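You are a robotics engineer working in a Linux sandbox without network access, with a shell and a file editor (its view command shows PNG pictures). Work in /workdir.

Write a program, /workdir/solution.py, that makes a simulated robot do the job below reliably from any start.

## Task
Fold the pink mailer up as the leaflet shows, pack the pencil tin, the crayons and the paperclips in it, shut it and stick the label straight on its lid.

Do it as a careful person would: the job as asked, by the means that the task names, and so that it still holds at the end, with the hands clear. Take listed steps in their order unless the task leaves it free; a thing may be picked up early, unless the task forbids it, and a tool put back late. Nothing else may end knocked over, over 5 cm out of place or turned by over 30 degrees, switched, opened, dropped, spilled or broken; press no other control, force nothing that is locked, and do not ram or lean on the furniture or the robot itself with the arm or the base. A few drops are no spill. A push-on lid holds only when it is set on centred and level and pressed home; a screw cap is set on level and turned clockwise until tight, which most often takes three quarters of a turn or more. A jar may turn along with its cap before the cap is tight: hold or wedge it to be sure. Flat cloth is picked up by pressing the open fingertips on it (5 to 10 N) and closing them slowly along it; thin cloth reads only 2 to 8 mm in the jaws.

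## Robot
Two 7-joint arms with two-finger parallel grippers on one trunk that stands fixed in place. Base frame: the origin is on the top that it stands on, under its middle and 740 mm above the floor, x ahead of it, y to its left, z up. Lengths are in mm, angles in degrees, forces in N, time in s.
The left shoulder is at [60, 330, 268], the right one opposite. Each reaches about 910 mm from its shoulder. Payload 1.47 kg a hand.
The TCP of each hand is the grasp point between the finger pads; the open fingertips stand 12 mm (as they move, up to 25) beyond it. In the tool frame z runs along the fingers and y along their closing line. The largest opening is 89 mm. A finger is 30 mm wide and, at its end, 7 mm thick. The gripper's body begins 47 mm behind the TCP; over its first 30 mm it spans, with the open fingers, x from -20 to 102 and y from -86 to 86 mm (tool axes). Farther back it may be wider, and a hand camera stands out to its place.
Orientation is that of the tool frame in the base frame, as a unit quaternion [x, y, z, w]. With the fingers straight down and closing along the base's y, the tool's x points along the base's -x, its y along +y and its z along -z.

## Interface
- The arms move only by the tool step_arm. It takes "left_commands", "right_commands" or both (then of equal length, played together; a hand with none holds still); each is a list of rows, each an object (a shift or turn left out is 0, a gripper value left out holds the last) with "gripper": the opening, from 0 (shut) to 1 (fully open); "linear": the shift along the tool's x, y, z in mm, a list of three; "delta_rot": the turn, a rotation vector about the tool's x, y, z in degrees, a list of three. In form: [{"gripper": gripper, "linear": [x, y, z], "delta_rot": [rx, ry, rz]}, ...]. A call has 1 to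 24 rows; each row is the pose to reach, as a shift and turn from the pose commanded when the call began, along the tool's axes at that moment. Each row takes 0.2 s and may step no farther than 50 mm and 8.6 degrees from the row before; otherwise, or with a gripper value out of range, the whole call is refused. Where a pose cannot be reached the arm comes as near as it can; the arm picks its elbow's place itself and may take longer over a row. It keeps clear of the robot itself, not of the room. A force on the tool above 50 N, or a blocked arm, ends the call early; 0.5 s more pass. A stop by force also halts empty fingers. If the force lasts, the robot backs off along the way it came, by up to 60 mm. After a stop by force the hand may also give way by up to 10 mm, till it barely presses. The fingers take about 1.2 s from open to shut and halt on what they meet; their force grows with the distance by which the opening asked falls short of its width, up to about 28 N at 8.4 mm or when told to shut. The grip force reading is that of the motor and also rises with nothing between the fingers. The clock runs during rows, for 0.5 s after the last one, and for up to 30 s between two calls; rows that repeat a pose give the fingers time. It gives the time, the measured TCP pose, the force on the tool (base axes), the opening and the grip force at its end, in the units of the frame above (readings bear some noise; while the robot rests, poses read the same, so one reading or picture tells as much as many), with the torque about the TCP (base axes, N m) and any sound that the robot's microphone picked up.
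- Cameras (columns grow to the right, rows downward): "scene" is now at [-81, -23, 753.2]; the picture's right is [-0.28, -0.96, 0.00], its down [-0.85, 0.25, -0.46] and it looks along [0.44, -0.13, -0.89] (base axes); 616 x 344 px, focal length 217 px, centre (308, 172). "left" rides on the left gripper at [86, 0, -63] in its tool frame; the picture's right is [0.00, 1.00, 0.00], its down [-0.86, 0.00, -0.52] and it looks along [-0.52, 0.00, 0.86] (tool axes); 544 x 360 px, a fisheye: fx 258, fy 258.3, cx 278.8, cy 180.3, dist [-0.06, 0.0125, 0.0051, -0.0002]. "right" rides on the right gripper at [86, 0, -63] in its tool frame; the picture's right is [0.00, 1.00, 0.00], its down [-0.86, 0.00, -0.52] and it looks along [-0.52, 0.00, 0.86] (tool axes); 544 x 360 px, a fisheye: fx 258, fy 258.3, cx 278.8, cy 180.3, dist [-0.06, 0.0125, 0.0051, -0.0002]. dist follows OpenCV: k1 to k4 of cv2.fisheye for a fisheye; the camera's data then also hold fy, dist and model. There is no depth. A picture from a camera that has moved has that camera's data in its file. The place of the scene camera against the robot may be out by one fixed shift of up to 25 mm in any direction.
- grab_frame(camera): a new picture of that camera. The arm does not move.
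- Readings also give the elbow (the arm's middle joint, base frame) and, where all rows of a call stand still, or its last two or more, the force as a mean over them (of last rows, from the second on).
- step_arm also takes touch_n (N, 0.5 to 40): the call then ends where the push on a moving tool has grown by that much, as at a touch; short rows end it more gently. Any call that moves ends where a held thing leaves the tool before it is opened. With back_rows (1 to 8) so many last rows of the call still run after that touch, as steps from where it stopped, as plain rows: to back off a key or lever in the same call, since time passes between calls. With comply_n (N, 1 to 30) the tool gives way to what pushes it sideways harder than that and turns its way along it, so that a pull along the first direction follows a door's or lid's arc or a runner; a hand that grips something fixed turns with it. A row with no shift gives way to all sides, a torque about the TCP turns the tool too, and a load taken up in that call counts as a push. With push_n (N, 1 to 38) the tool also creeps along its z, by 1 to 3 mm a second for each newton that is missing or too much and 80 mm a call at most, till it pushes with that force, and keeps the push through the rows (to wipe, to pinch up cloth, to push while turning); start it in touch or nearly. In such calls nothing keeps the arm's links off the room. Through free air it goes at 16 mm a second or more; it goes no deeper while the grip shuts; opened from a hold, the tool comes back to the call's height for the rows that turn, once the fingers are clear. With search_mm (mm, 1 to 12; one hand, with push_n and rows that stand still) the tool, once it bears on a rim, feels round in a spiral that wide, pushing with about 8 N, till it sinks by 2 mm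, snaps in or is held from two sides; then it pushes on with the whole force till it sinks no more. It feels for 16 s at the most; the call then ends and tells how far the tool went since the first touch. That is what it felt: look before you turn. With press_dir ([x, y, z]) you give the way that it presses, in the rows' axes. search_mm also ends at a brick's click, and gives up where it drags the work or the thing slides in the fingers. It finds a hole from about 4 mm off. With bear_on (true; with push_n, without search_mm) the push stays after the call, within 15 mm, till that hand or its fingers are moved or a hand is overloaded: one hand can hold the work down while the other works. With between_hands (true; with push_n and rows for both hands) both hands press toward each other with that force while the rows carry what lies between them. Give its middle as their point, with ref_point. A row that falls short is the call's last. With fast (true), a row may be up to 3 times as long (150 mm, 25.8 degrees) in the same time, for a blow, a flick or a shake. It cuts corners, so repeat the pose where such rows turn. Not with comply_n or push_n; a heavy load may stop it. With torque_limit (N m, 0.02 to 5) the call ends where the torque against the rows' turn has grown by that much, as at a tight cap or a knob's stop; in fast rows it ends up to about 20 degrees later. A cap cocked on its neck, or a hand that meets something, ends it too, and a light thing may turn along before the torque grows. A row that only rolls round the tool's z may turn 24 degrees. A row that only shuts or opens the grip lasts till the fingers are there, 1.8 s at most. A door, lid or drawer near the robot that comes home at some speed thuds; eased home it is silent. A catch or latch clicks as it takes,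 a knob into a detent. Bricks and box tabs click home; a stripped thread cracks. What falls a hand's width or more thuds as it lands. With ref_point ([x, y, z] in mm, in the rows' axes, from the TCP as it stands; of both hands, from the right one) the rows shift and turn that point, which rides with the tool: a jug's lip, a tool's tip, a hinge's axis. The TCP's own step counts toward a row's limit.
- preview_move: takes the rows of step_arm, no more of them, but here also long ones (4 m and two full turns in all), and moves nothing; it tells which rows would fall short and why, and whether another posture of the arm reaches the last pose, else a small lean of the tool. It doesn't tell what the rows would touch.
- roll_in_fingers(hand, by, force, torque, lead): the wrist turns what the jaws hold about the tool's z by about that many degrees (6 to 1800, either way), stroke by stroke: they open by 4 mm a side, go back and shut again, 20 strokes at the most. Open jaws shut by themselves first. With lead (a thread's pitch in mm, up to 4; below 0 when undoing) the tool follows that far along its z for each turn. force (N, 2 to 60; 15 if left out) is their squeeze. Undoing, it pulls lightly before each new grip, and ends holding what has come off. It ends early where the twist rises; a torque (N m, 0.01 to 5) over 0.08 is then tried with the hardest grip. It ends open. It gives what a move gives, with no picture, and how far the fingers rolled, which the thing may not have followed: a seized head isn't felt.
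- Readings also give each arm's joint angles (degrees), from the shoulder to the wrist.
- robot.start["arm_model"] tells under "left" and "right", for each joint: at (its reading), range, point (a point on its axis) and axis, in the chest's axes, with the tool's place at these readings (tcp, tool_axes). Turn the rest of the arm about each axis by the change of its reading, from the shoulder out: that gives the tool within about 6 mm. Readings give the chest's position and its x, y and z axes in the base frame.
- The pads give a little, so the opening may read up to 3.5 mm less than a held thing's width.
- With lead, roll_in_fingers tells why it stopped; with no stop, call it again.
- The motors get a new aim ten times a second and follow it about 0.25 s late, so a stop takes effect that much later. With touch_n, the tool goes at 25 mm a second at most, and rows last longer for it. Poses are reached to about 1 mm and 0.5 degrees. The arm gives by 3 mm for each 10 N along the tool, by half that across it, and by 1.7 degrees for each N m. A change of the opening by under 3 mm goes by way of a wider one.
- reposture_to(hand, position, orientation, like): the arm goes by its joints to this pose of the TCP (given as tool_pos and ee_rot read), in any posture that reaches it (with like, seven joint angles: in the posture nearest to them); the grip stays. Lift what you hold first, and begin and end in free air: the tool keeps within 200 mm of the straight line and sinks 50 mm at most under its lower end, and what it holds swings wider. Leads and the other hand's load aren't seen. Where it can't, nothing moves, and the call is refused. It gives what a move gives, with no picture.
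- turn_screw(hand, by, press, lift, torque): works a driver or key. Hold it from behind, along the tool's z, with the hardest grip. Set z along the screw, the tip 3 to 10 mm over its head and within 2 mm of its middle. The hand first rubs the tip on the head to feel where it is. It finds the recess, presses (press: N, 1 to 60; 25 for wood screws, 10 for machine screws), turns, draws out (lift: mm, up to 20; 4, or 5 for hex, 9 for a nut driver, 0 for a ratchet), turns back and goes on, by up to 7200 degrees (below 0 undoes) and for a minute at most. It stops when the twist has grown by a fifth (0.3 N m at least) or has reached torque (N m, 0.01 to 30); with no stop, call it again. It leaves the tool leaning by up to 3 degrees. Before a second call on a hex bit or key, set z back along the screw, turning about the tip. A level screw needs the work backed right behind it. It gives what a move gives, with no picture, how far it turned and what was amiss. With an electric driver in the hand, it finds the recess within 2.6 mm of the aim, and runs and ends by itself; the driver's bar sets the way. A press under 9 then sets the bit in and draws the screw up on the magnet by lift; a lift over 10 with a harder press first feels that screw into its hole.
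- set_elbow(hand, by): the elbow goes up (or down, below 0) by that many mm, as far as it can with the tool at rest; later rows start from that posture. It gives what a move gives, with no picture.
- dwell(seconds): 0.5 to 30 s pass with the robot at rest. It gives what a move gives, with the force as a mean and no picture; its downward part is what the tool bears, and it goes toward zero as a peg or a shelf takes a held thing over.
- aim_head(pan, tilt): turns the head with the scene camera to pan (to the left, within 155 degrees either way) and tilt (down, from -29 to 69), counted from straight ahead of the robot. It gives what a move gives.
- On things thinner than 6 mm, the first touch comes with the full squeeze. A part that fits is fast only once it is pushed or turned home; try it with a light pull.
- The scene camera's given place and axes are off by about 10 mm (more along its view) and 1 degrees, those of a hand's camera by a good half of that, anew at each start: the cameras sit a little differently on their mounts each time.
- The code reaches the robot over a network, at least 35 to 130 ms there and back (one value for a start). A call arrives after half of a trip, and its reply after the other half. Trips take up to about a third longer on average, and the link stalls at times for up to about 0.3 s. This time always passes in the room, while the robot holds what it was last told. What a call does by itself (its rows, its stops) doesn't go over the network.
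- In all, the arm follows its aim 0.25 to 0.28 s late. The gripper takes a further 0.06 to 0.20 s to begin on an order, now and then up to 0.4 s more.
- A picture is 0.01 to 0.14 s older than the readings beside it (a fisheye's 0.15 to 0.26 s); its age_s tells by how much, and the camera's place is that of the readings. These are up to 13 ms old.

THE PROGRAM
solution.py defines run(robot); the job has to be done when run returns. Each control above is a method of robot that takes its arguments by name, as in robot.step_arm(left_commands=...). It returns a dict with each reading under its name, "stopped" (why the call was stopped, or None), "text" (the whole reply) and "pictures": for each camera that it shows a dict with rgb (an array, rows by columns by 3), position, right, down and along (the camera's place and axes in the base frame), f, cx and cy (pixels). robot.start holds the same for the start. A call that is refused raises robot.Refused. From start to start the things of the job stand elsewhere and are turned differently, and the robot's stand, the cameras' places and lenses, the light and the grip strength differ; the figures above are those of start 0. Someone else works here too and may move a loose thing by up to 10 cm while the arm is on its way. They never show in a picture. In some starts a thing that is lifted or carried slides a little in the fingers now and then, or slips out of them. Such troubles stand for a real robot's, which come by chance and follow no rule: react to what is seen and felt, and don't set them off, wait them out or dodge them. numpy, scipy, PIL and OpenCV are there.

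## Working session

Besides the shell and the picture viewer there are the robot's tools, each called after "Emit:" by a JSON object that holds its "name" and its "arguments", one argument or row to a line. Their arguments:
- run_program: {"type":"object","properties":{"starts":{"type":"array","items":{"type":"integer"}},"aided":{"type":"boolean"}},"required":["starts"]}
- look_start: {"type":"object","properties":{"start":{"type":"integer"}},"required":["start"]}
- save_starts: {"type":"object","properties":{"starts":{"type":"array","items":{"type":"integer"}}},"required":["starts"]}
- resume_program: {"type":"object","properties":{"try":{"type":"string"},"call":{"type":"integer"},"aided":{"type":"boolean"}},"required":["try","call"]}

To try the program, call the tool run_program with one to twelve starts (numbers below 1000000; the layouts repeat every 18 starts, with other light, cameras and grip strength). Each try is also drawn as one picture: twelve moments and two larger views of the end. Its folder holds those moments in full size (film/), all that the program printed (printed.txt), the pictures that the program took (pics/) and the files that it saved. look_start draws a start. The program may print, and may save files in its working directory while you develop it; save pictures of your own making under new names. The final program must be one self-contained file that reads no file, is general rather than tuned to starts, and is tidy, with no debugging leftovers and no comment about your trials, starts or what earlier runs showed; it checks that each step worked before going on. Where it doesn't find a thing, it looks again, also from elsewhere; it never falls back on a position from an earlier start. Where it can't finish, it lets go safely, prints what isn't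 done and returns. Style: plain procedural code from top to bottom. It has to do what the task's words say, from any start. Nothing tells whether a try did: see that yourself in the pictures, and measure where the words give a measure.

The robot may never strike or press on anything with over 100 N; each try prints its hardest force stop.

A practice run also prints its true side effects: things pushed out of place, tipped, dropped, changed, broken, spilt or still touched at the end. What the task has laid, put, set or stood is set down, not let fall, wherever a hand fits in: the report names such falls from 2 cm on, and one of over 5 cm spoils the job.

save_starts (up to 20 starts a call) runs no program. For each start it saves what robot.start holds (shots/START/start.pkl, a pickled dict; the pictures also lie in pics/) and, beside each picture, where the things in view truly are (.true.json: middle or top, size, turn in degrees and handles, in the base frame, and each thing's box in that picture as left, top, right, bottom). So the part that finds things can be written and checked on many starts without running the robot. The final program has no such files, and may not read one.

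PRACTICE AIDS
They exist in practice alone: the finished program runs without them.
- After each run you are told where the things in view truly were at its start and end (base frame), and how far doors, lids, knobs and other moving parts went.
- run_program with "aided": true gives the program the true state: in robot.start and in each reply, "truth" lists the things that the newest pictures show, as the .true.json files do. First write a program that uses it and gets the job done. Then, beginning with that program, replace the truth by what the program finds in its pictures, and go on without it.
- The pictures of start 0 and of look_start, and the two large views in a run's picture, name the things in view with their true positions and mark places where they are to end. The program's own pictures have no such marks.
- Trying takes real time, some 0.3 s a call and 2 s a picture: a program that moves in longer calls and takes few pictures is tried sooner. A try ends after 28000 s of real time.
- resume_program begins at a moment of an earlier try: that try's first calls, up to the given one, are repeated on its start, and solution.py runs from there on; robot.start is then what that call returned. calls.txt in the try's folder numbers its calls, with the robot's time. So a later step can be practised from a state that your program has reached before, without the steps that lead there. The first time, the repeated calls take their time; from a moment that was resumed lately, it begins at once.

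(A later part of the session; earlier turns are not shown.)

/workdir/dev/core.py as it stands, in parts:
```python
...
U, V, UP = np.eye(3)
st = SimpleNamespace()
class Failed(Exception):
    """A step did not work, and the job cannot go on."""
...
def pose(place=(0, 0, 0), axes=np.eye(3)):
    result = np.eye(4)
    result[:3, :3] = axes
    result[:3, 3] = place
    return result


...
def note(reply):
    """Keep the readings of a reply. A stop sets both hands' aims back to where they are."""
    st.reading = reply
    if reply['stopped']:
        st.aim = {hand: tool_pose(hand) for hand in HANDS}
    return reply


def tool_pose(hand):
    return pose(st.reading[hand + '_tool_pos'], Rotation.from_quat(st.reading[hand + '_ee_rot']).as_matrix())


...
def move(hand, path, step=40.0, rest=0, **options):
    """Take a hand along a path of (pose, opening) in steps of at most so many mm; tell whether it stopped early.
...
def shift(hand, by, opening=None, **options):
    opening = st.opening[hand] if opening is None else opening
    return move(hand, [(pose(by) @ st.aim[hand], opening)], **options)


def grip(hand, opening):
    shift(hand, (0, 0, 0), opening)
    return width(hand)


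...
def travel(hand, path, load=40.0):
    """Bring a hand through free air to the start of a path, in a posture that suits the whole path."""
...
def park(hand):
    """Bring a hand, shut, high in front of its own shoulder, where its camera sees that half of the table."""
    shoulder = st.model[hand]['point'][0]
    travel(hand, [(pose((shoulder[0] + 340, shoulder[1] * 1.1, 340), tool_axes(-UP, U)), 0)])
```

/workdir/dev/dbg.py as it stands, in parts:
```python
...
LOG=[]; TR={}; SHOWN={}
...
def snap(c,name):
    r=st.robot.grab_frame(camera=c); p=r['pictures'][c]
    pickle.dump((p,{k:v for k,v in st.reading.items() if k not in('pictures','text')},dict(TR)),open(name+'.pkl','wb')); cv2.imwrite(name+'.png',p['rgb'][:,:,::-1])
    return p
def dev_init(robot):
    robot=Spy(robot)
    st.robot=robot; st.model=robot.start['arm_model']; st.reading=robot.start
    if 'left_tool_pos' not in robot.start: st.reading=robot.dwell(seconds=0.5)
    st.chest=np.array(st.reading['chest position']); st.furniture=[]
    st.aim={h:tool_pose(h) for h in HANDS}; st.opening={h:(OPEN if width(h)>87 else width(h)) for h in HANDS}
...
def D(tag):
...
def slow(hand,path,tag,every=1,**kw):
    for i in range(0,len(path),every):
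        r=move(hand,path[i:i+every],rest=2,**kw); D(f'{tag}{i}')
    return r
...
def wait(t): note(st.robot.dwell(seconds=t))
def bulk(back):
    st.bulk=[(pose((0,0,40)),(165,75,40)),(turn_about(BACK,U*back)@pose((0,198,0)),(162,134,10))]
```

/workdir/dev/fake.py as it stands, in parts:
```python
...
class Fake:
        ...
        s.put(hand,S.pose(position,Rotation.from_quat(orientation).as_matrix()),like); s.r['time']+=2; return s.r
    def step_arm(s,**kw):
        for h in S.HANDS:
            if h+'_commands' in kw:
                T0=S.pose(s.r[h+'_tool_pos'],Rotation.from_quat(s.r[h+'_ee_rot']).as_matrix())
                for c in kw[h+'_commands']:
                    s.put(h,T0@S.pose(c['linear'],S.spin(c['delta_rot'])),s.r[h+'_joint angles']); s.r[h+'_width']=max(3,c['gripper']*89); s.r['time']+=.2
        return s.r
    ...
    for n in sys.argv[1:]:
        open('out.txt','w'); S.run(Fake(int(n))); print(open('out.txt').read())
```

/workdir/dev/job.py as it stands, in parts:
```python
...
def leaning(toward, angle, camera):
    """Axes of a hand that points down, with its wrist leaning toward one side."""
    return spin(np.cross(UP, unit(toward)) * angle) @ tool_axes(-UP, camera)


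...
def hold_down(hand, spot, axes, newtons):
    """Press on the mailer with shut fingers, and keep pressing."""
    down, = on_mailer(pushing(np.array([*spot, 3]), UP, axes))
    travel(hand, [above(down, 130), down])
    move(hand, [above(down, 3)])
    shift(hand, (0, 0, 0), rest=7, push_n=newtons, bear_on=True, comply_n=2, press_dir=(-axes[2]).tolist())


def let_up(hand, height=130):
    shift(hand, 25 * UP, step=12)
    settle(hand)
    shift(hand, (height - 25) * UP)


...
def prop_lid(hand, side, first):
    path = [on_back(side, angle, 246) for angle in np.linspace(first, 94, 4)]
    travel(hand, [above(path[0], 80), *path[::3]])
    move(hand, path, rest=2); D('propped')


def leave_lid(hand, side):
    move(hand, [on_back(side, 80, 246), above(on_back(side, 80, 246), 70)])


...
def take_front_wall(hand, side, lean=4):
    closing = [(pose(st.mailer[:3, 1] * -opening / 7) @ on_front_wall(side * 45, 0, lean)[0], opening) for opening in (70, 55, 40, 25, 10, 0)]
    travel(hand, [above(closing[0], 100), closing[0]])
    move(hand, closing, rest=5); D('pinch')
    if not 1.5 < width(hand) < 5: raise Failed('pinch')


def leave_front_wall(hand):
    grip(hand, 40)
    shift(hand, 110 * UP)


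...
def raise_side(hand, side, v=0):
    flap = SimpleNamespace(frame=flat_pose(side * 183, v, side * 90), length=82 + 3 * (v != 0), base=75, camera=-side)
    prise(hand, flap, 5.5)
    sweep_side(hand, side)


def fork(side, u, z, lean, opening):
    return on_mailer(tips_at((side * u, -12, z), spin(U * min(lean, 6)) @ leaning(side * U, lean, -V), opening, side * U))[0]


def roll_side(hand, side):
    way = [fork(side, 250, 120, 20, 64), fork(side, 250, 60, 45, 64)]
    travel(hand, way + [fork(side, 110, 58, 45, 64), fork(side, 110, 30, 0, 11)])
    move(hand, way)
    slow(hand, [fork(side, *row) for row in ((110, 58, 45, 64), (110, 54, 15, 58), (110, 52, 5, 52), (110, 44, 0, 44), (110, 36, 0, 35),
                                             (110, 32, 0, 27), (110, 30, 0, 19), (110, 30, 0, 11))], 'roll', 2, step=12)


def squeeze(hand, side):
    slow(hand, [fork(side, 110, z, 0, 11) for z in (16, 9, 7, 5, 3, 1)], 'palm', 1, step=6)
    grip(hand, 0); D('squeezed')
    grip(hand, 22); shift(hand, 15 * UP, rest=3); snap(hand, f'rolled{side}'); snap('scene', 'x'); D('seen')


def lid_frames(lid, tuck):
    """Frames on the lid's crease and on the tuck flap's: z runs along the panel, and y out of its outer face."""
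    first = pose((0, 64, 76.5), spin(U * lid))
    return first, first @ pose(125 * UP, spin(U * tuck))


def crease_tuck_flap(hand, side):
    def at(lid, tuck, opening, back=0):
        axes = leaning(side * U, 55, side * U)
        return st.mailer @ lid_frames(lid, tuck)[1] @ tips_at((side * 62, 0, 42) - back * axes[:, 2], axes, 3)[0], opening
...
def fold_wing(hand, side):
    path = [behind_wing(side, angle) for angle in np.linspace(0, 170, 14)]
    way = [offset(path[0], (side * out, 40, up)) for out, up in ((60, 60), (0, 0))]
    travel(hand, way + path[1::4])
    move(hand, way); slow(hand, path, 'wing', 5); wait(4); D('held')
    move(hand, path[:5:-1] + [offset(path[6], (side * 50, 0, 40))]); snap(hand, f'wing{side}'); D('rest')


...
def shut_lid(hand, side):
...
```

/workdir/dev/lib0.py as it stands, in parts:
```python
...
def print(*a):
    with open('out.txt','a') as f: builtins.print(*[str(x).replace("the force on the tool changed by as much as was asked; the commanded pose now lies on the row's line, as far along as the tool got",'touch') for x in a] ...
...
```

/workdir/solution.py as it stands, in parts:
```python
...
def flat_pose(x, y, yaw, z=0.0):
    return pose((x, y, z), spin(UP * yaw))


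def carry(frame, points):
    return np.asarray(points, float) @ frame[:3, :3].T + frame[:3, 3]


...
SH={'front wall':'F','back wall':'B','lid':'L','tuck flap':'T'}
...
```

```bash
cd /workdir && cat > /tmp/q.py <<'E'
import pickle,numpy as np,sys
sys.path.insert(0,'.')
import solution as S
run=sys.argv[1]; a,b=int(sys.argv[2]),int(sys.argv[3]); h=sys.argv[4]
L=pickle.load(open(f'runs/{run}/log.pkl','rb'))
M=np.linalg.inv(S.flat_pose(364,-129,89.2))
for n,name,kw,r in L:
    if a<=n<=b and 'truth' in r:
        tr={t['name'].replace('pink mailer ',''):t for t in r['truth']}
        s=' '.join(f"{k}{tr[n]['now']:.1f}" for n,k in S.SH.items() if n in tr and (k[0] in 'FBL' or (k[0]=='+')==(h=='left')))
        if h+'_tool_pos' in r:
            p=S.carry(M,r[h+'_tool_pos']); s+=f" tcp{p.round(1)} F{(M[:3,:3]@r.get(h+'_mean force',r[h+'_contact_force'])).round(1)} T{(M[:3,:3]@r[h+'_wrist_torque']).round(2)} w{r[h+'_width']} g{r[h+'_grip_force']}"
        print(n,s)
E
python /tmp/q.py 042_start18 63 82 left; python /tmp/q.py 041_start18 86 96 right
```

```text
63 F89.7 +fe89.8 +be89.9 +o90.2 +t21.6 +i134.9 +w1.1 tcp[ 96.4 -11.6  57. ] F[-1.5 -0.5  0.7] T[-0.01  0.02  0.03] w27.5 g0.4
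64 F89.7 +fe90.1 +be90.0 +o90.4 +t46.7 +i126.4 +w1.1 tcp[103.5 -11.8  55.8] F[-2.7 -0.3  1.4] T[ 0.05 -0.03 -0.1 ] w13.8 g10.4
65 F89.7 +fe90.1 +be90.0 +o90.4 +t52.3 +i123.1 +w1.1 tcp[104.4 -11.7  55. ] F[-0.  -0.2  0.6] T[ 0.01 -0.11 -0.01] w12.3 g5.3
66 F89.7 B85.8 L0.9 +fe90.0 +be90.0 +o90.3 +t53.2 +i122.7 +w1.1 tcp[104.3 -11.7  54.9] F[-0.1  0.8 -0.3] T[-0.05 -0.02  0.01] w12.1 g5.0
67 F89.7 B85.8 L0.9 +fe90.0 +be90.0 +o90.3 +t53.7 +i122.3 +w1.1 tcp[104.4 -11.7  54.9] F[ 0.1 -0.   0.2] T[ 0.01 -0.04 -0.02] w12.1 g4.2
68 F89.0 B85.6 L0.9 +fe90.1 +be90.0 +o90.4 +t46.3 +i126.1 +w1.1 tcp[103.9 -11.6  55.2] F[-0.1  0.1  0. ] T[-0.02 -0.06 -0.01] w14.4 g8.3
69 F89.0 B85.6 L0.9 +fe90.1 +be90.0 +o90.4 +t51.8 +i123.5 +w1.1 tcp[103.3 -11.6  55.1] F[ 0.5 -0.9  0.7] T[ 0.01 -0.06  0.  ] w12.5 g5.9
70 F88.9 B85.6 L0.9 +fe90.0 +be90.0 +o90.3 +t53.5 +i122.2 +w1.1 tcp[103.6 -11.5  56. ] F[-0.4 -0.   0. ] T[-0.02 -0.   -0.01] w11.9 g3.5
71 F88.9 B85.7 +fe90.0 +be90.0 +o90.3 +t54.4 +i121.7 +w1.0 tcp[103.5 -12.4  56.7] F[0.4 0.2 2.2] T[0.01 0.02 0.07] w11.9 g2.5
72 F88.9 B85.7 L8.3 +fe90.0 +be90.0 +o90.3 +t57.0 +i121.0 +w1.0 tcp[103.  -13.   43.2] F[ 1.8 -0.6  5.7] T[-0.05 -0.04  0.12] w12.3 g3.6
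73 F88.9 B85.8 L7.4 +fe90.0 +be90.0 +o90.3 +t58.5 +i120.3 +w1.0 tcp[103.6 -12.6  35.9] F[ 1.6 -0.6  5.6] T[-0.06 -0.01  0.12] w12.2 g3.2
74 F88.9 B85.9 L7.2 +fe90.0 +be90.0 +o90.3 +t59.4 +i119.6 +w1.0 tcp[103.4 -12.4  34.1] F[ 2.5 -0.9  5.3] T[-0.05 -0.04  0.12] w12.2 g2.7
75 F88.9 B85.9 L6.8 +fe90.0 +be90.0 +o90.3 +t60.1 +i119.2 +w1.0 tcp[102.9 -13.2  34.1] F[2.1 1.7 7.9] T[-0.17 -0.12  0.1 ] w12.2 g2.9
76 F88.9 B85.9 L6.4 +fe90.0 +be90.0 +o90.3 +t60.7 +i118.8 +w1.0 tcp[102.2 -13.7  33.8] F[ 2.   3.8 11.2] T[-0.26 -0.18  0.1 ] w11.7 g3.0
77 F88.8 B86.9 L4.9 +fe89.9 +be89.9 +o90.3 +t61.7 +i117.9 +w1.0 tcp[102.1 -13.9  33.6] F[ 1.2  1.4 12.4] T[-0.08 -0.17  0.07] w11.7 g1.9
78 F88.8 B87.0 L7.2 +fe89.9 +be89.9 +o90.3 +t62.0 +i117.7 +w1.0 tcp[102.4 -14.9  33.6] F[ 0.8  0.8 11.7] T[0.07 0.04 0.28] w9.5 g28.1
79 F83.6 B90.1 L3.1 +fe90.0 +be90.0 +o90.3 +t57.9 +i116.2 +w1.0 tcp[102.3 -14.6  34.5] F[ 0.3 -0.7  1.8] T[0.03 0.1  0.03] w22.3 g0.4
80 F82.6 B90.7 +fe89.6 +be89.6 +o89.9 +t52.6 +i116.0 +w1.0 tcp[104.  -12.9  41.2] F[ 0.1 -0.  -0.3] T[-0.    0.04  0.05] w22.7 g0.3
81 F82.6 B90.7 +fe89.6 +be89.6 +o89.9 +t52.6 +i116.0 +w1.0
82 F82.6 B90.7 +fe89.6 +be89.6 +o89.9 +t52.6 +i116.0 +w1.0
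86 -fe89.9 -be90.0 -o90.3 -t66.5 -i36.8 tcp[-87.  -16.   82.2] F[-2.5  0.1  2.8] T[-0.1  -0.1  -0.06] w58.4 g0.1
87 -fe89.8 -be89.9 -o90.2 -t70.0 -i64.5 tcp[-88.6 -13.9  67.6] F[-0.1 -0.4  1.5] T[ 0.01 -0.03  0.03] w43.7 g1.3
88 -fe89.8 -be89.8 -o90.1 -t70.3 -i89.9 tcp[-97.5 -12.1  56.4] F[-1.2 -0.4  0.9] T[-0.01  0.02  0.  ] w26.2 g2.0
89 -fe89.9 -be89.9 -o90.3 -t68.5 -i110.8 tcp[-103.9  -12.9   55.1] F[-3.1 -0.6  1.4] T[0.01 0.09 0.08] w10.0 g2.5
90 -fe89.6 -be89.6 -o89.9 -t65.3 -i110.9 tcp[-103.5  -13.    44.8] F[ 1.6  0.  -0.7] T[-0.01 -0.03 -0.01] w14.0 g1.0
91 -fe89.6 -be89.6 -o90.0 -t65.7 -i112.5 tcp[-103.9  -12.9   42.4] F[ 1.3 -0.1  0.7] T[0.01 0.   0.02] w11.3 g0.0
92 -fe89.6 -be89.7 -o90.0 -t65.0 -i113.1 tcp[-103.8  -12.1   35.2] F[ 0.8 -0.2  0.1] T[ 0.02 -0.03 -0.01] w11.3 g0.9
93 -fe89.6 -be89.6 -o90.0 -t66.3 -i111.9 tcp[-103.6  -12.3   33.8] F[-0.1  1.1  4.7] T[-0.01 -0.03 -0.01] w11.5 g0.9
94 -fe89.6 -be89.6 -o89.9 -t69.3 -i108.7 tcp[-103.4  -12.6   33.4] F[-0.4  3.4  8.3] T[0.02 0.   0.04] w11.5 g1.8
95 -fe89.6 -be89.6 -o89.9 -t69.4 -i108.6 tcp[-103.4  -13.4   32.8] F[ 1.   6.2 13.8] T[-0.15 -0.04  0.14] w12.0 g1.4
96 -fe89.6 -be89.6 -o90.0 -t69.4 -i110.6 tcp[-104.3  -14.1   32.7] F[-0.3  4.2 13. ] T[-0.65  0.49  0.01] w9.9 g24.2
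```

View /workdir/runs/042_start18/film.png

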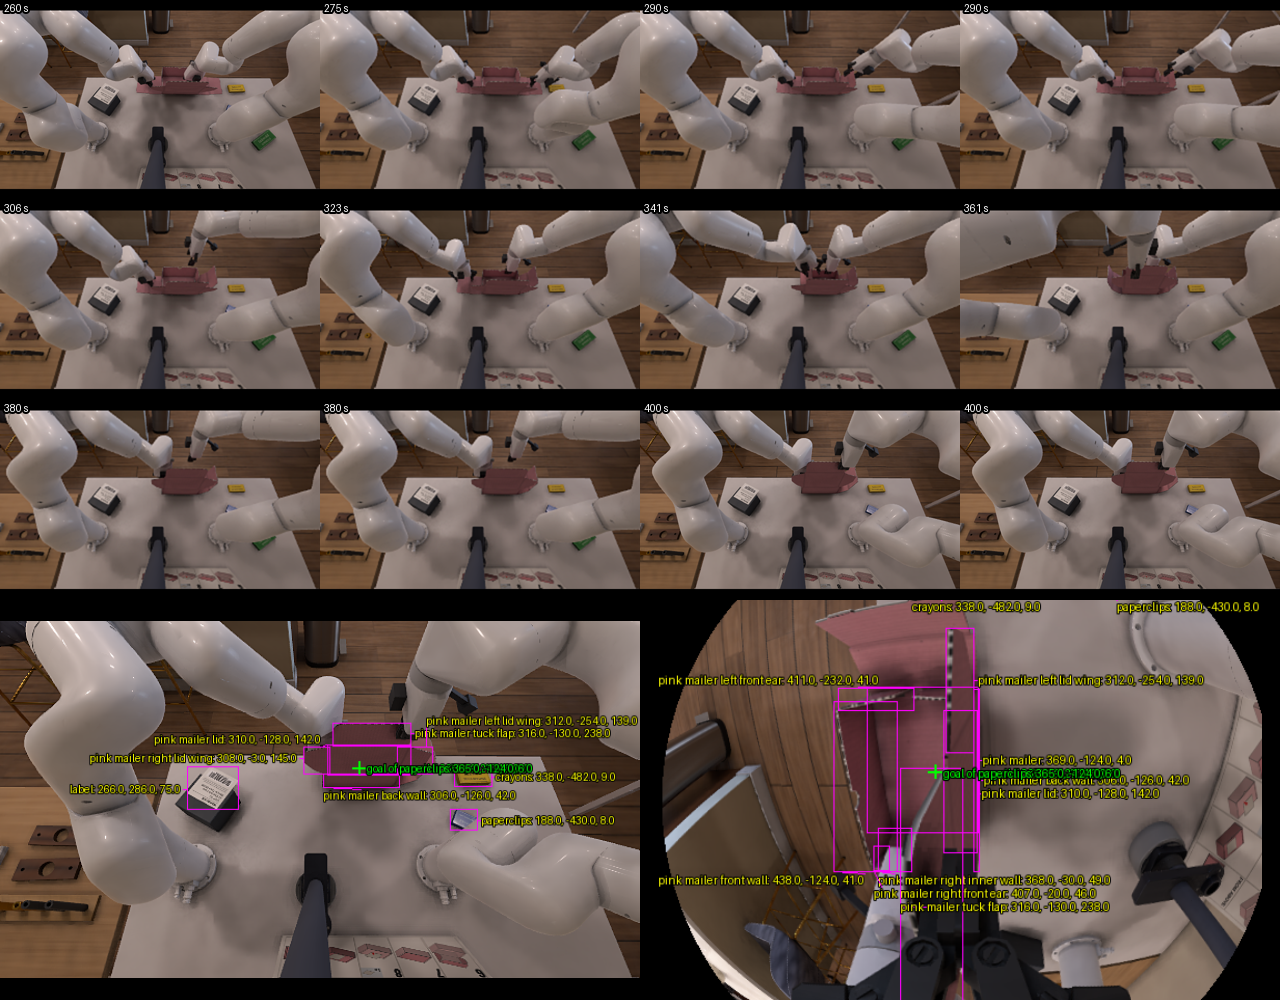

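```bash
cd /workdir && python - <<'E'
s=open('dev/job.py').read()
a=s.index('def squeeze('); b=s.index('def lid_frames')
s=s[:a]+'''def squeeze(hand, side):
    slow(hand, [fork(side, 110, z, 0, 11) for z in (9,)], 'palm', 1, step=6)
    for newtons in (20, 36):
        shift(hand, (0, 0, 0), rest=10, push_n=newtons, bear_on=True, comply_n=2); D(f'press z{tool_pose(hand)[2,3]:.1f}')


'''+s[b:]
s=s.replace("np.linspace(first, 94, 4)","np.linspace(first, 93, 4)")
open('dev/job.py','w').write(s)
E
cat > dev/x3.py <<'E'
def clicks(): return sum('click' in str(r.get('heard','')) for _,_,_,r in LOG)
def main():
    st.mailer=flat_pose(364,-129,89.2); s=-1; near,far='right','left'; bulk(75); st.opening['right']=0
    let_up(near,150)
    hold_down(far,(-s*170,0),leaning(-s*U,20,-V),30); D('hold3')
    raise_side(near,s); st.bulk.append((pose((s*150,0,70)),(40,66,70)))
    take_front_wall(near,s)
    let_up(far)
    raise_side(far,-s,-34); st.bulk.append((pose((-s*150,0,70)),(40,66,70)))
    prop_lid(far,-s,64); wait(8); leave_lid(far,-s)
    roll_side(far,-s)
    squeeze(far,-s)
    leave_front_wall(near); D('left')
    if not clicks():
        prop_lid(near,s,74); wait(2); D('prop')
        if not clicks(): grip(far,0); shift(far,(0,0,0),rest=10,push_n=38,bear_on=True); D('hard')
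        if not clicks(): grip(far,14); shift(far,(0,0,0),rest=10,push_n=38,bear_on=True); D('loose'); grip(far,0); D('hard')
        leave_lid(near,s)
    if not clicks(): grip(far,30); D('open'); shift(far,30*UP); D('up'); return
    roll_side(near,s); squeeze(near,s); bulk(90); grip(near,0); D('hard')
    grip(near,30); let_up(near); snap(near,'end'); D('end')
    if clicks()<2: return
    take_front_wall(near,s,20)
    grip(far,30); let_up(far); snap(far,'end2'); D('end')
    crease_tuck_flap(far,-s); fold_wing(far,-s)
    leave_front_wall(near); park(near); take_front_wall(far,-s,20)
    fold_wing(near,s); park(near); leave_front_wall(far)
    shut_lid(far,-s)
E
./b core job dbg x3
```

```text
17:39:00
```

Emit:
{"name": "resume_program", "arguments": {
  "try": "038_start18",
  "call": 128,
  "aided": true
}}

```text
start 18: the program ran to its end; ended at 428 s after 90 calls; force stops 5, the hardest at 67 N; side effects: none; picture: runs/043_start18/film.png
truly, at the start (base frame, mm): pink mailer middle [274.0, -97.0, 2.0], turned 91.0 degrees; pencil tin middle [30.0, -553.0, 8.0], turned -59.0 degrees; pink mailer inside top [270.0, -97.0, 3.0], turned 91.0 degrees; crayons middle [338.0, -481.0, 9.0], turned -88.0 degrees; paperclips middle [188.0, -430.0, 8.0], turned 61.0 degrees; label middle [266.0, 286.0, 75.0], turned 62.0 degrees; pink mailer front wall middle [376.0, -94.0, 2.0], turned to 0.0 degrees (shut 90.0, open 0.0); pink mailer right front ear middle [371.0, 39.0, 2.0], turned to -0.0 degrees (shut 90.0, open 0.0); pink mailer left front ear middle [378.0, -228.0, 2.0], turned to -0.0 degrees (shut 90.0, open 0.0); pink mailer right outer wall middle [271.0, 49.0, 2.0], turned to -0.0 degrees (shut 90.0, open 0.0); pink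 mailer right wall top middle [270.0, 90.0, 2.0], turned to 0.0 degrees (shut 90.0, open 0.0); pink mailer left outer wall middle [278.0, -243.0, 2.0], turned to -0.0 degrees (shut 90.0, open 0.0); pink mailer right inner wall middle [269.0, 130.0, 2.0], turned to 0.0 degrees (shut 90.0, open 0.0); pink mailer left wall top middle [279.0, -284.0, 2.0], turned to 0.0 degrees (shut 90.0, open 0.0); pink mailer back wall middle [173.0, -100.0, 2.0], turned to -0.0 degrees (shut 90.0, open 0.0); pink mailer right back ear middle [171.0, 34.0, 2.0], turned to 0.0 degrees (shut 90.0, open 0.0)
truly, at the end (base frame, mm): pink mailer middle [367.0, -124.0, 2.0], turned 89.0 degrees; pencil tin middle [30.0, -553.0, 8.0], turned -59.0 degrees; pink mailer inside top [363.0, -123.0, 3.0], turned 89.0 degrees; crayons middle [338.0, -482.0, 9.0], turned -88.0 degrees; paperclips middle [188.0, -430.0, 8.0], turned 61.0 degrees; label middle [266.0, 286.0, 75.0], turned 62.0 degrees; pink mailer right inner wall middle [368.0, -22.0, 40.0], turned to 94.7 degrees (shut 90.0, open 0.0); pink mailer right outer wall middle [368.0, -15.0, 39.0], turned to 89.6 degrees (shut 90.0, open 0.0); pink mailer right front ear middle [404.0, -19.0, 39.0], turned to 89.6 degrees (shut 90.0, open 0.0); pink mailer right wall top middle [368.0, -18.0, 77.0], turned to 84.7 degrees (shut 90.0, open 0.0); pink mailer right back ear middle [332.0, -18.0, 39.0], turned to 89.6 degrees (shut 90.0, open 0.0); pink mailer front wall middle [432.0, -124.0, 39.0], turned to 88.4 degrees (shut 90.0, open 0.0); pink mailer left lid wing middle [298.0, -248.0, 139.0], turned to 0.1 degrees (shut 90.0, open 0.0); pink mailer right lid wing middle [302.0, 3.0, 139.0], turned to 1.0 degrees (shut 90.0,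 open 0.0); pink mailer back wall middle [302.0, -123.0, 39.0], turned to 88.3 degrees (shut 90.0, open 0.0); pink mailer tuck flap middle [298.0, -123.0, 235.0], turned to 0.6 degrees (shut 90.0, open 0.0)
truly, parts that move: pink mailer front wall turns from 90 (shut) to 0 (open) degrees: 0 at the start, 0 to 90.3 on the way, 88.4 at the end; pink mailer right front ear turns from 90 (shut) to 0 (open) degrees: -0 at the start, -0 to 90 on the way, 89.6 at the end; pink mailer left front ear turns from 90 (shut) to 0 (open) degrees: -0 at the start, -0 to 99.4 on the way, 88.7 at the end; pink mailer right outer wall turns from 90 (shut) to 0 (open) degrees: -0 at the start, -0.1 to 90.3 on the way, 89.6 at the end; pink mailer right wall top turns from 90 (shut) to 0 (open) degrees: 0 at the start, 0 to 98.1 on the way, 84.7 at the end; pink mailer left outer wall turns from 90 (shut) to 0 (open) degrees: -0 at the start, -0 to 90.6 on the way, 79.9 at the end; pink mailer right inner wall turns from 90 (shut) to 0 (open) degrees: 0 at the start, 0 to 95.9 on the way, 94.7 at the end; pink mailer left wall top turns from 90 (shut) to 0 (open) degrees: 0 at the start, 0 to 99.9 on the way, 64.6 at the end
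```

```bash
cd /workdir && ./o +18 18 200
```

```text
17:43
runs/043_start18
#46 335s sweep9 d(-1,1,0.2) +fe89 +o85 L[-0,-0,1]w60 R[-0,0,2]w3
#49 341s left d(-1,0,0.1) +o89 +t11 +i17 L[-0,-0,-0]w60 R[0,-0,0]w3
#53 350s propped d(-1,0,-0.1) B92 L2 +fe86 L[-0,-0,0]w0 R[-0,0,0]w3
#60 372s roll0 d(-1,1,0.2) B89 +fe90 +t67 +i35 L[0,-0,1]w58 R[-0,0,0]w3
#61 374s roll2 d(-1,0,0.0) B87 +t98 L[-0,-0,1]w44 R[0,0,0]w3
#62 375s roll4 d(-1,0,0.0) +i59 L[-0,0,2]w27 R[0,0,0]w3
#63 377s roll6 d(1,1,-0.3) +t90 +i75 L[-5,-0,2]w21 R[5,0,0]w3
#64 378s palm0 d(0,-0,-0.4)  L[8,12,42]w21 R[3,-0,-0]w3
#65 382s press z56.3 d(0,-0,-0.3) +t81 +i88 L[-0,-0,20]w18 R[3,-0,0]w3
#66 385s press z54.6 d(0,0,-0.4) +t77 +i94 L[2,1,33]w17 R[3,-0,0]w3
#68 388s left d(0,-0,-0.2) +t76 +i96 L[-0,-0,32]w18 R[-0,0,-0]w40
  #69 EXTRA {'heard': 'click, click'}
  #69 STOP stopped in row 1 (left hand): the force on the tool passed its limit at 50 N (the readings are from after the stop); the commanded
#72 394s propped d(-2,-4,1.8) F89 B88 L5 +t85 L[-0,-0,0]w12 R[0,0,0]w0
#73 397s prop d(-2,-4,2.0)  L[-0,-0,0]w12 R[-0,0,-0]w0
#79 411s roll0 d(6,-4,1.6) z3 tilt1 L1 -fe99 -be100 -o91 -t100 -i-107 L[12,2,5]w13 R[-6,6,45]w58
  #80 STOP stopped in row 4 (right hand): the force on the tool passed its limit at 61 N (the readings are from after the stop); the commande
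#80 412s roll2 d(4,-4,2.5) -fe89 -be90 -o84 -t77 -i-60 L[-1,-1,-1]w12 R[-0,1,6]w52
  #81 STOP stopped in row 5 (right hand): the force on the tool passed its limit at 67 N (the readings are from after the stop); the commande
#81 414s roll4 d(4,-4,2.1) z2 tilt1 -o88 -i-69 L[0,-0,-0]w11 R[-1,2,8]w36
  #82 STOP stopped in row 4 (right hand): the force on the tool passed its limit at 66 N (the readings are from after the stop); the commande
#82 415s roll6 d(5,-4,2.5) -o90 -i-78 L[2,0,-0]w12 R[-1,2,8]w19
  #83 STOP stopped in row 6 (right hand): the force on the tool passed its limit at 62 N (the readings are from after the stop); the commande
#83 416s palm0 d(4,-3,2.4) z2 tilt1 -t79 L[0,-0,1]w12 R[-0,2,9]w16
#84 419s press z103.7 d(5,-4,2.1) -t99 -i-100 L[-0,-0,-0]w11 R[-1,4,17]w11
#85 422s press z103.4 d(5,-4,2.1)  L[-0,-0,-0]w11 R[-0,6,34]w11
#86 423s hard d(5,-4,2.1) -i-102 L[0,-0,-0]w11 R[-6,3,37]w7
#90 428s end d(5,-2,0.2) -o80 -t65 -i-54 L[-0,-0,-0]w11 R[0,1,1]w30
end 428.2 real 260 cpu 2
```

```bash
cd /workdir && ./o +1 18 200 | head -19; python /tmp/q.py 043_start18 60 74 left;  python /tmp/q.py 043_start18 74 80 right
```

```text
17:44
runs/043_start18
#5 269s hold3 d(-0,0,-0.3) F74 B73 -fe77 -be89 +fe85 +be90 L[2,3,23]w0 R[0,0,0]w0
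#14 280s bite 3.2 z-0.1 d(-0,-0,-0.3)  L[0,2,29]w0 R[-7,1,1]w89
#15 284s prised d(-0,-0,-0.3) -t31 -i18 L[0,2,28]w0 R[-3,0,1]w89
#17 287s under d(-0,-0,-0.3) -t12 -i5 L[0,2,28]w0 R[0,-0,0]w60
#18 289s sweep0 d(-0,-0,-0.3) -o8 -t24 -i13 L[0,2,28]w0 R[-1,0,0]w60
#19 290s sweep3 d(-0,-0,-0.3) -o26 -t43 -i18 L[0,2,28]w0 R[-1,-0,1]w60
#20 292s sweep6 d(0,0,-0.3) -t50 L[0,2,28]w0 R[-0,-0,1]w60
#21 293s sweep9 d(-0,-0,-0.3) -o80 -i16 L[0,2,28]w0 R[-0,0,1]w60
#24 299s left d(0,0,-0.3) -fe85 -t27 -i6 L[0,2,29]w0 R[-1,0,0]w60
#28 308s pinch d(-0,-0,-0.3) F90 -fe86 -o41 L[0,2,28]w0 R[0,-1,0]w3
#38 321s bite 3.2 z-0.2 d(-1,0,0.0) B75 L[0,0,2]w89 R[0,0,0]w3
#39 322s bite 7.5 z-0.0 d(-2,0,0.0)  L[5,0,2]w89 R[-3,-0,0]w3
#40 326s prised d(-4,0,0.0) B77 +t18 +i30 L[6,1,4]w89 R[-6,0,2]w3
#42 329s under d(-1,0,0.0) +t5 +i12 L[-0,0,0]w60 R[-1,0,4]w2
#43 331s sweep0 d(-1,1,0.2) +o9 +t13 +i22 L[1,0,0]w60 R[-2,0,2]w2
#44 332s sweep3 d(-1,1,0.2) +o27 +t23 +i34 L[1,0,1]w60 R[-2,0,2]w3
#45 334s sweep6 d(-1,1,0.4) +fe87 +o54 +t26 +i37 L[1,-0,1]w60 R[-0,0,2]w3
60 F89.8 +fe89.9 +be89.9 +o90.3 +t67.4 +i35.1 +w1.1 tcp[ 87.4 -14.9  83.5] F[ 0.6 -0.4  1.5] T[-0.05  0.07  0.05] w58.3 g0.5
61 F89.8 B86.9 +fe89.5 +be89.5 +o88.7 +t97.7 +i34.5 +w1.1 tcp[ 87.9 -11.4  68.9] F[-0.2 -0.9  1.8] T[-0.    0.06  0.06] w44.0 g0.8
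62 F89.9 +fe89.5 +be89.5 +o89.2 +t98.1 +i59.1 +w1.1 tcp[ 96.1 -11.6  58.1] F[-0.9  0.   2.4] T[0.03 0.04 0.03] w27.4 g0.8
63 F89.9 +fe89.5 +be89.5 +o89.2 +t90.0 +i75.3 +w1.1 tcp[101.1 -11.9  57.3] F[-5.4 -0.4  2.1] T[ 0.02  0.42 -0.01] w21.0 g24.4
64 F90.1 +fe89.5 +be89.5 +o89.2 +t89.4 +i76.1 +w1.1 tcp[100.  -13.4  56.4] F[ 8.2 12.9 42. ] T[ 0.29 -0.08 -0.11] w21.2 g24.9
65 F90.1 +fe89.5 +be89.5 +o89.2 +t81.2 +i87.7 +w1.1 tcp[101.9 -12.6  56.3] F[-0.8 -0.5 20.5] T[ 0.33  0.14 -0.18] w18.3 g27.8
66 F90.1 +fe89.5 +be89.5 +o89.3 +t77.3 +i93.5 +w1.1 tcp[102.4 -12.5  54.6] F[ 2.6  1.  33.2] T[-0.02  0.06 -0.05] w17.0 g18.6
67 F90.0 +fe89.6 +be89.5 +o89.4 +t76.4 +i95.0 +w1.1 tcp[102.3 -12.8  51.6] F[ 1.1 -0.4 32.7] T[ 0.23  0.09 -0.11] w17.0 g27.8
68 F90.0 B86.8 L0.9 +fe89.6 +be89.5 +o89.4 +t75.7 +i95.9 +w1.0 tcp[102.1 -12.4  47.2] F[-0.3 -0.3 32. ] T[0.05 0.07 0.13] w17.7 g19.5
69 F88.6 B86.6 L0.4 +fe89.6 +be89.6 +o89.6 +t84.6 +i94.8 +w1.0 tcp[104.1 -11.5  44.6] F[ 1.3 -0.9 30.6] T[-0.02 -0.   -0.02] w14.1 g0.1
70 F88.6 B86.6 L0.3 +fe89.6 +be89.6 +o89.7 +t84.6 +i94.8 +w1.0 tcp[103.6 -11.7  46.6] F[ 0.3  0.  -0.5] T[ 0.   -0.01  0.  ] w11.2 g0.5
71 F88.6 B86.6 L0.3 +fe89.6 +be89.6 +o89.7 +t84.6 +i94.8 +w1.0 tcp[103.5 -11.7  46.7] F[-0.3  0.3 -0.2] T[-0.01 -0.03 -0.03] w11.2 g0.3
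72 F88.6 B88.5 L4.6 +fe89.6 +be89.6 +o89.7 +t84.6 +i94.8 +w1.0 tcp[103.6 -12.   46.9] F[-0.  -0.4  0.4] T[-0.01 -0.05  0.03] w12.1 g1.8
73 F88.6 B88.5 L4.6 +fe89.6 +be89.6 +o89.7 +t84.6 +i94.8 +w1.0 tcp[103.7 -12.   46.9] F[-0.4 -0.4  0.7] T[ 0.   -0.04  0.07] w12.1 g1.5
74 F88.6 B88.5 L1.1 +fe89.6 +be89.6 +o89.7 +t84.6 +i94.8 +w1.0 tcp[103.7 -11.7  46.5] F[ 0.8  0.6 -0.4] T[ 0.02 -0.02  0.03] w11.5 g0.6
74 F88.6 B88.5 L1.1 T0.6 tcp[-68.1 127.6 333.2] F[ 0.5  0.5 -0.8] T[ 0.04 -0.03 -0.02] w0.2 g22.1
75 F88.6 B88.5 L1.1 T0.6 tcp[-68.2 127.4 333.2] F[-0.1  0.2  0.2] T[ 0.01  0.   -0.02] w64.6 g0.0
76 F88.6 B88.5 L1.1 -fe84.7 tcp[-110.5   32.8  430.1] F[0.6 0.5 0.5] T[-0.02  0.02  0.01] w64.6 g0.0
77 F88.6 -t26.0 -i6.1 -w0.1 tcp[-226.7  -14.8  149.6] F[-1.1  0.1 -0.3] T[-0.02  0.01  0.  ] w64.6 g0.0
78 F88.6 -o31.7 -t23.7 -i5.2 tcp[-242.3  -14.3   97.8] F[ 0.5  0.8 -0.7] T[ 0.05 -0.02 -0.02] w64.6 g0.1
79 -fe99.4 -be100.1 -o90.6 -t99.9 -i-107.1 tcp[-89.  -26.6 106.4] F[-6.5  6.1 45.2] T[-0.97  0.41 -0.72] w57.5 g0.0
80 -fe89.1 -be89.8 -o84.4 -t77.3 -i-59.5 tcp[-81.4 -27.8 106.6] F[-0.7  1.   6.3] T[-0.07  0.12 -0.01] w52.3 g1.7
```

```bash
cd /workdir
python - <<'E'
s=open('dev/job.py').read()
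a=s.index('def roll_side('); b=s.index('def lid_frames')
s=s[:a]+'''def roll_side(hand, side):
    way = [fork(side, 280, 130, 25, 64), fork(side, 275, 60, 45, 64)]
    travel(hand, way + [fork(side, 110, 58, 45, 64), fork(side, 110, 14, 0, 11)])
    move(hand, way)
    clicks = st.clicks
    slow(hand, [fork(side, 110, *row) for row in ((58, 45, 64), (54, 15, 62), (48, 5, 60), (36, 0, 56), (29, 0, 50), (23, 0, 42),
                                                  (18, 0, 32), (14, 0, 24), (13, 0, 18), (13, 0, 12))], 'roll', 2, step=12)
    if st.clicks == clicks:
        grip(hand, 0); D('squeezed')
    if st.clicks == clicks:
        move(hand, [fork(side, 110, z, 0, 12) for z in (13, 13, 13, 11, 9)], rest=2); D('palm')
    for newtons in (15, 25, 36):
        if st.clicks == clicks:
            shift(hand, (0, 0, 0), rest=10, push_n=newtons); D(f'press z{tool_pose(hand)[2,3]:.1f}')
    if st.clicks == clicks:
        shift(hand, (0, 0, 0), 0, rest=10, push_n=36); D(f'hard z{tool_pose(hand)[2,3]:.1f}')
    if st.clicks == clicks:
        raise Failed('no click')
    move(hand, [fork(side, 114, z, 0, 19) for z in (10, 12, 16, 30)], rest=2); D('up')
    grip(hand, 0)


'''+s[b:]
open('dev/job.py','w').write(s)
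s=open('dev/core.py').read()
s=s.replace("    st.reading = reply\n","    st.reading = reply\n    st.clicks += reply.get('heard', '').count('click')\n")
open('dev/core.py','w').write(s)
s=open('dev/dbg.py').read()
s=s.replace("st.furniture=[]","st.furniture=[]; st.clicks=0")
open('dev/dbg.py','w').write(s)
s=open('dev/fake.py').read()
s=s.replace("    def step_arm(s,**kw):\n","    def step_arm(s,**kw):\n        s.r['heard']='click'*('push_n' in kw)\n").replace("print(open('out.txt').read())","print(''.join(l for l in open('out.txt') if 'EXTRA' not in l))")
open('dev/fake.py','w').write(s)
E
cat > dev/x3.py <<'E'
def main():
    st.mailer=flat_pose(364,-129,89.2); s=-1; near,far='right','left'; bulk(75); st.opening['right']=0
    let_up(near,150)
    hold_down(far,(-s*170,0),leaning(-s*U,20,-V),30); D('hold3')
    raise_side(near,s); st.bulk.append((pose((s*150,0,70)),(40,66,70)))
    take_front_wall(near,s)
    let_up(far)
    raise_side(far,-s,-34); st.bulk.append((pose((-s*150,0,70)),(40,66,70)))
    prop_lid(far,-s,64); wait(8); leave_lid(far,-s)
    roll_side(far,-s); bulk(90)
    leave_front_wall(near); D('left')
    roll_side(near,s)
    grip(near,30); let_up(near); snap(near,'end'); D('end')
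    take_front_wall(near,s,20)
    grip(far,30); let_up(far); snap(far,'end2'); D('end')
    fold_wing(far,-s); crease_tuck_flap(far,-s)
    leave_front_wall(near); park(near); take_front_wall(far,-s,20)
    fold_wing(near,s); park(near); leave_front_wall(far)
    shut_lid(far,-s)
E
./b core job dbg x3;  python dev/fake.py 18 2>&1 | cut -c1-170 | grep -A1 roll
```

```text
17:44:47
roll_side left [383. 130. 161.] [ 19. -13.   1. 145.  34.  50.  -3.] margin 54
roll_side right [ 376. -389.  161.] [-26. -12.   1. 141.  22.  68. -34.] margin 40
take_front_wall right [ 437. -183.  169.] [ 16. -11.  -3. 141.  26.  48.  86.] margin 60
```

Emit:
{"name": "resume_program", "arguments": {
  "try": "038_start18",
  "call": 128,
  "aided": true
}}

```text
start 18: the program ran to its end; ended at 564 s after 167 calls; force stops 0; side effects: none; picture: runs/044_start18/film.png
truly, at the start (base frame, mm): pink mailer middle [274.0, -97.0, 2.0], turned 91.0 degrees; pencil tin middle [30.0, -553.0, 8.0], turned -59.0 degrees; pink mailer inside top [270.0, -97.0, 3.0], turned 91.0 degrees; crayons middle [338.0, -481.0, 9.0], turned -88.0 degrees; paperclips middle [188.0, -430.0, 8.0], turned 61.0 degrees; label middle [266.0, 286.0, 75.0], turned 62.0 degrees; pink mailer front wall middle [376.0, -94.0, 2.0], turned to 0.0 degrees (shut 90.0, open 0.0); pink mailer right front ear middle [371.0, 39.0, 2.0], turned to -0.0 degrees (shut 90.0, open 0.0); pink mailer left front ear middle [378.0, -228.0, 2.0], turned to -0.0 degrees (shut 90.0, open 0.0); pink mailer right outer wall middle [271.0, 49.0, 2.0], turned to -0.0 degrees (shut 90.0, open 0.0); pink mailer right wall top middle [270.0, 90.0, 2.0], turned to 0.0 degrees (shut 90.0, open 0.0); pink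 mailer left outer wall middle [278.0, -243.0, 2.0], turned to -0.0 degrees (shut 90.0, open 0.0); pink mailer right inner wall middle [269.0, 130.0, 2.0], turned to 0.0 degrees (shut 90.0, open 0.0); pink mailer left wall top middle [279.0, -284.0, 2.0], turned to 0.0 degrees (shut 90.0, open 0.0); pink mailer back wall middle [173.0, -100.0, 2.0], turned to -0.0 degrees (shut 90.0, open 0.0); pink mailer right back ear middle [171.0, 34.0, 2.0], turned to 0.0 degrees (shut 90.0, open 0.0)
truly, at the end (base frame, mm): pink mailer middle [384.0, -127.0, 2.0], turned 89.0 degrees; pencil tin middle [30.0, -553.0, 8.0], turned -59.0 degrees; crayons middle [339.0, -483.0, 9.0], turned -88.0 degrees; paperclips middle [188.0, -430.0, 8.0], turned 61.0 degrees; label middle [266.0, 286.0, 75.0], turned 62.0 degrees; pink mailer tuck flap middle [456.0, -128.0, 139.0], turned to 50.4 degrees (shut 90.0, open 0.0); pink mailer lid middle [372.0, -127.0, 112.0], turned to 53.9 degrees (shut 90.0, open 0.0); pink mailer right lid wing middle [390.0, -33.0, 90.0], turned to 95.5 degrees (shut 90.0, open 0.0); pink mailer right wall top middle [386.0, -22.0, 77.0], turned to 86.4 degrees (shut 90.0, open 0.0); pink mailer left lid wing middle [386.0, -222.0, 89.0], turned to 94.3 degrees (shut 90.0, open 0.0); pink mailer left wall top middle [381.0, -232.0, 77.0], turned to 87.0 degrees (shut 90.0, open 0.0); pink mailer front wall middle [448.0, -128.0, 39.0], turned to 89.7 degrees (shut 90.0, open 0.0); pink mailer back wall middle [320.0, -126.0, 39.0], turned to 91.0 degrees (shut 90.0, open 0.0); pink mailer right inner wall middle [386.0, -26.0, 40.0], turned to 93.0 degrees (shut 90.0, open 0.0); pink mailer right outer wall middle [386.0, -18.0, 39.0], turned to 89.7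 degrees (shut 90.0, open 0.0); pink mailer left outer wall middle [381.0, -235.0, 39.0], turned to 89.7 degrees (shut 90.0, open 0.0)
truly, parts that move: pink mailer front wall turns from 90 (shut) to 0 (open) degrees: 0 at the start, 0 to 91 on the way, 89.7 at the end; pink mailer right front ear turns from 90 (shut) to 0 (open) degrees: -0 at the start, -0 to 90 on the way, 89.6 at the end; pink mailer left front ear turns from 90 (shut) to 0 (open) degrees: -0 at the start, -0 to 90 on the way, 89.6 at the end; pink mailer right outer wall turns from 90 (shut) to 0 (open) degrees: -0 at the start, -0.1 to 90.3 on the way, 89.7 at the end; pink mailer right wall top turns from 90 (shut) to 0 (open) degrees: 0 at the start, 0 to 98.6 on the way, 86.4 at the end; pink mailer left outer wall turns from 90 (shut) to 0 (open) degrees: -0 at the start, -0 to 90.3 on the way, 89.7 at the end; pink mailer right inner wall turns from 90 (shut) to 0 (open) degrees: 0 at the start, 0 to 109.3 on the way, 93 at the end; pink mailer left wall top turns from 90 (shut) to 0 (open) degrees: 0 at the start, 0 to 98.6 on the way, 87 at the end
```

```bash
cd /workdir && ./o +18 18 200
```

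```text
17:52
runs/044_start18
#46 335s sweep6 d(-1,1,0.2) +fe87 +o49 +t36 L[0,-0,1]w60 R[-0,-0,0]w3
#47 336s sweep9 d(-1,1,0.2) +fe89 +o78 +t38 L[0,-0,1]w60 R[-0,0,0]w3
#50 342s left d(-1,0,0.1) +t19 +i16 L[-1,0,0]w60 R[-0,-0,0]w3
#54 351s propped d(-1,0,0.1) B92 L2 +fe86 L[-0,-0,-0]w0 R[-0,-0,0]w3
#61 374s roll0 d(-1,1,0.2) B87 +fe90 +o90 +t69 +i33 L[-0,-0,1]w62 R[-0,0,0]w3
#62 375s roll2 d(-1,0,0.0) +t98 L[-0,-0,1]w56 R[0,-0,0]w3
#63 377s roll4 d(-1,0,0.0) +i50 L[-1,-0,1]w42 R[1,0,0]w3
#64 378s roll6 d(-1,0,-0.1) +i65 L[-1,1,5]w27 R[0,-0,0]w3
#65 380s roll8 d(-0,0,-0.1) +t69 +i109 L[-1,0,7]w11 R[2,-0,0]w3
#66 382s squeezed d(-1,0,0.0)  L[0,0,2]w9 R[-0,-0,0]w3
#67 384s palm d(-0,0,0.0) +t79 +i101 L[0,-0,-0]w12 R[0,-0,0]w3
  #68 EXTRA {'heard': 'click, click'}
#68 386s press z31.4 d(-1,0,-0.1) +t87 +i93 L[3,3,13]w13 R[-1,-0,0]w3
#69 388s up d(-0,0,0.0)  L[-0,-0,0]w19 R[0,0,-0]w3
#72 392s left d(-2,0,-0.0)  L[0,0,-0]w9 R[0,-1,0]w40
#76 403s roll0 d(-1,0,0.0) -fe90 -o90 -t85 -i16 L[2,0,0]w9 R[-2,0,1]w62
  #77 STOP stopped in row 6 (right hand): the held thing left the tool; the commanded pose is now the measured one
  #78 STOP stopped in row 1 (right hand): the held thing left the tool; the commanded pose is now the measured one
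#79 408s roll2 d(-0,1,-0.3) -t98 -i32 L[-0,0,0]w10 R[0,-0,1]w56
  #80 EXTRA {'the right wrist leant on something, up to 4 N': ''}
#80 409s roll4 d(-0,0,-0.1) B85 -i50 L[1,-0,0]w9 R[1,0,1]w42
  #81 EXTRA {'the right wrist leant on something, up to 4 N': ''}
#81 411s roll6 d(-1,0,-0.1) -i66 L[-0,-0,0]w9 R[2,2,9]w28
#82 412s roll8 d(-2,-0,0.2) -t76 -i95 L[-3,-1,-0]w10 R[5,1,11]w19
#83 413s squeezed d(-0,0,0.0) -t71 -i109 L[-1,-0,-0]w10 R[0,1,10]w9
  #84 EXTRA {'the right wrist leant on something, up to 6 N': ''}
#84 416s palm d(-0,1,-0.3) -t80 -i100 L[1,0,-0]w9 R[-0,0,0]w11
  #85 EXTRA {'heard': 'click, click'}
#85 419s press z31.1 d(-0,0,-0.1) -t89 -i90 L[1,-0,0]w9 R[-1,5,14]w12
#86 420s up d(-0,0,-0.1)  L[-0,0,0]w9 R[-0,0,0]w19
#91 426s end d(-0,1,-0.2)  L[-0,0,0]w9 R[-0,-0,0]w30
#94 433s pinch d(-0,0,0.0)  L[-0,-0,-0]w10 R[0,0,0]w3
#98 437s end d(-1,-0,0.2)  L[0,1,0]w30 R[-0,-0,-0]w3
#105 449s wing0 d(-0,-0,-0.2) z4 tilt1 B93 L-1 +w44 L[0,1,-0]w0 R[-1,-1,-0]w3
#106 451s wing5 d(-1,0,0.6) z3 tilt1 +w116 L[1,-0,0]w0 R[-1,-0,-0]w3
#107 453s wing10 d(-1,0,0.6) B89 L-6 +w165 L[1,-1,-0]w0 R[-1,1,0]w3
#108 457s held d(-2,1,0.8)  L[0,-0,-0]w0 R[-1,0,0]w3
#110 460s rest d(-1,-0,0.1) L-1 +w96 L[-0,-0,0]w0 R[-0,-0,0]w3
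#115 471s tuck pinched d(-1,-0,0.1) L1 L[-0,0,0]w3 R[-0,0,0]w3
#116 474s tuck0 d(-0,1,0.2) T37 L[-1,-1,2]w3 R[2,1,0]w3
#117 477s tuck5 d(-0,1,0.2) B86 T87 L[-2,-1,1]w3 R[2,1,0]w3
#118 480s tuck10 d(-0,20,4.3) F84 B84 L18 T100 L[-9,-24,6]w6 R[10,18,9]w5
#122 488s tuck left d(-0,1,0.2) F89 L6 T64 -t87 -i92 L[-0,0,0]w25 R[0,-0,0]w3
#130 503s pinch d(-0,2,-0.2) T58 L[0,-0,1]w4 R[-0,-0,-0]w0
#133 510s wing0 d(-1,0,0.7) B91 -w46 L[0,-1,0]w4 R[-0,1,-0]w0
#134 512s wing5 d(0,1,-0.4) -w123 L[1,0,0]w4 R[-1,-0,0]w0
#135 513s wing10 d(0,1,-0.5) B86 L-0 -w163 L[1,1,0]w4 R[-0,-0,0]w0
#136 518s held d(0,1,-0.5)  L[0,0,0]w4 R[-1,-0,-0]w0
#138 520s rest d(-0,1,-0.2) -w95 L[0,-0,-0]w3 R[-0,0,-0]w0
#144 532s astride d(-0,-4,-0.1) z4 tilt2 L10 L[-0,0,-0]w60 R[0,0,0]w0
#145 534s shut0 d(0,-7,0.1) T74 L[0,-0,1]w54 R[0,0,0]w0
#146 535s shut1 d(1,-7,-0.0) L14 T90 L[-0,0,3]w51 R[0,0,-0]w0
#147 536s shut2 d(1,-7,-0.0) L17 T102 L[-0,-0,4]w48 R[-0,0,0]w0
#148 538s shut3 d(2,-6,0.4) B89 L25 T109 L[-0,-1,4]w47 R[-0,-0,0]w0
#149 539s shut4 d(2,-4,0.8) L33 L[0,-1,3]w49 R[0,-0,-0]w0
#150 541s shut5 d(1,1,0.4) B91 L38 L[-0,-0,3]w50 R[-0,-0,-0]w0
#151 543s shut6 d(1,9,0.1) L50 T103 L[-0,-0,3]w54 R[-0,0,0]w0
#152 545s shut7 d(1,15,0.2) L58 T93 L[0,-0,2]w58 R[-0,0,0]w0
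#153 546s shut8 d(0,20,0.1) L64 T87 L[0,-0,1]w60 R[0,-0,0]w0
#154 548s shut9 d(1,23,0.2) L70 T77 L[0,-0,2]w65 R[-0,0,0]w0
#156 549s home0 d(0,22,0.1) L73 T64 L[-0,-0,1]w80 R[-0,0,0]w0
#157 550s home1 d(1,18,0.1) L79 L[0,0,2]w84 R[-0,-0,0]w0
#158 552s home2 d(1,15,-0.0) L85 T58 L[0,0,3]w84 R[-0,-0,0]w0
#159 553s home3 d(1,13,-0.0) T55 L[-0,0,3]w81 R[0,-0,-0]w0
#160 554s home4 d(1,2,-0.0)  L[-0,1,4]w40 R[0,0,-0]w0
#161 555s home5 d(2,-17,0.1)  L[-0,1,4]w0 R[-0,0,0]w0
#162 558s pressed d(2,-17,0.1) z3 tilt1 T50 L[0,2,8]w0 R[-0,-0,-0]w0
#167 564s shut d(2,-20,-0.2) L54 L[0,-0,-0]w0 R[0,-0,0]w0
end 564.0 real 434 cpu 3
```

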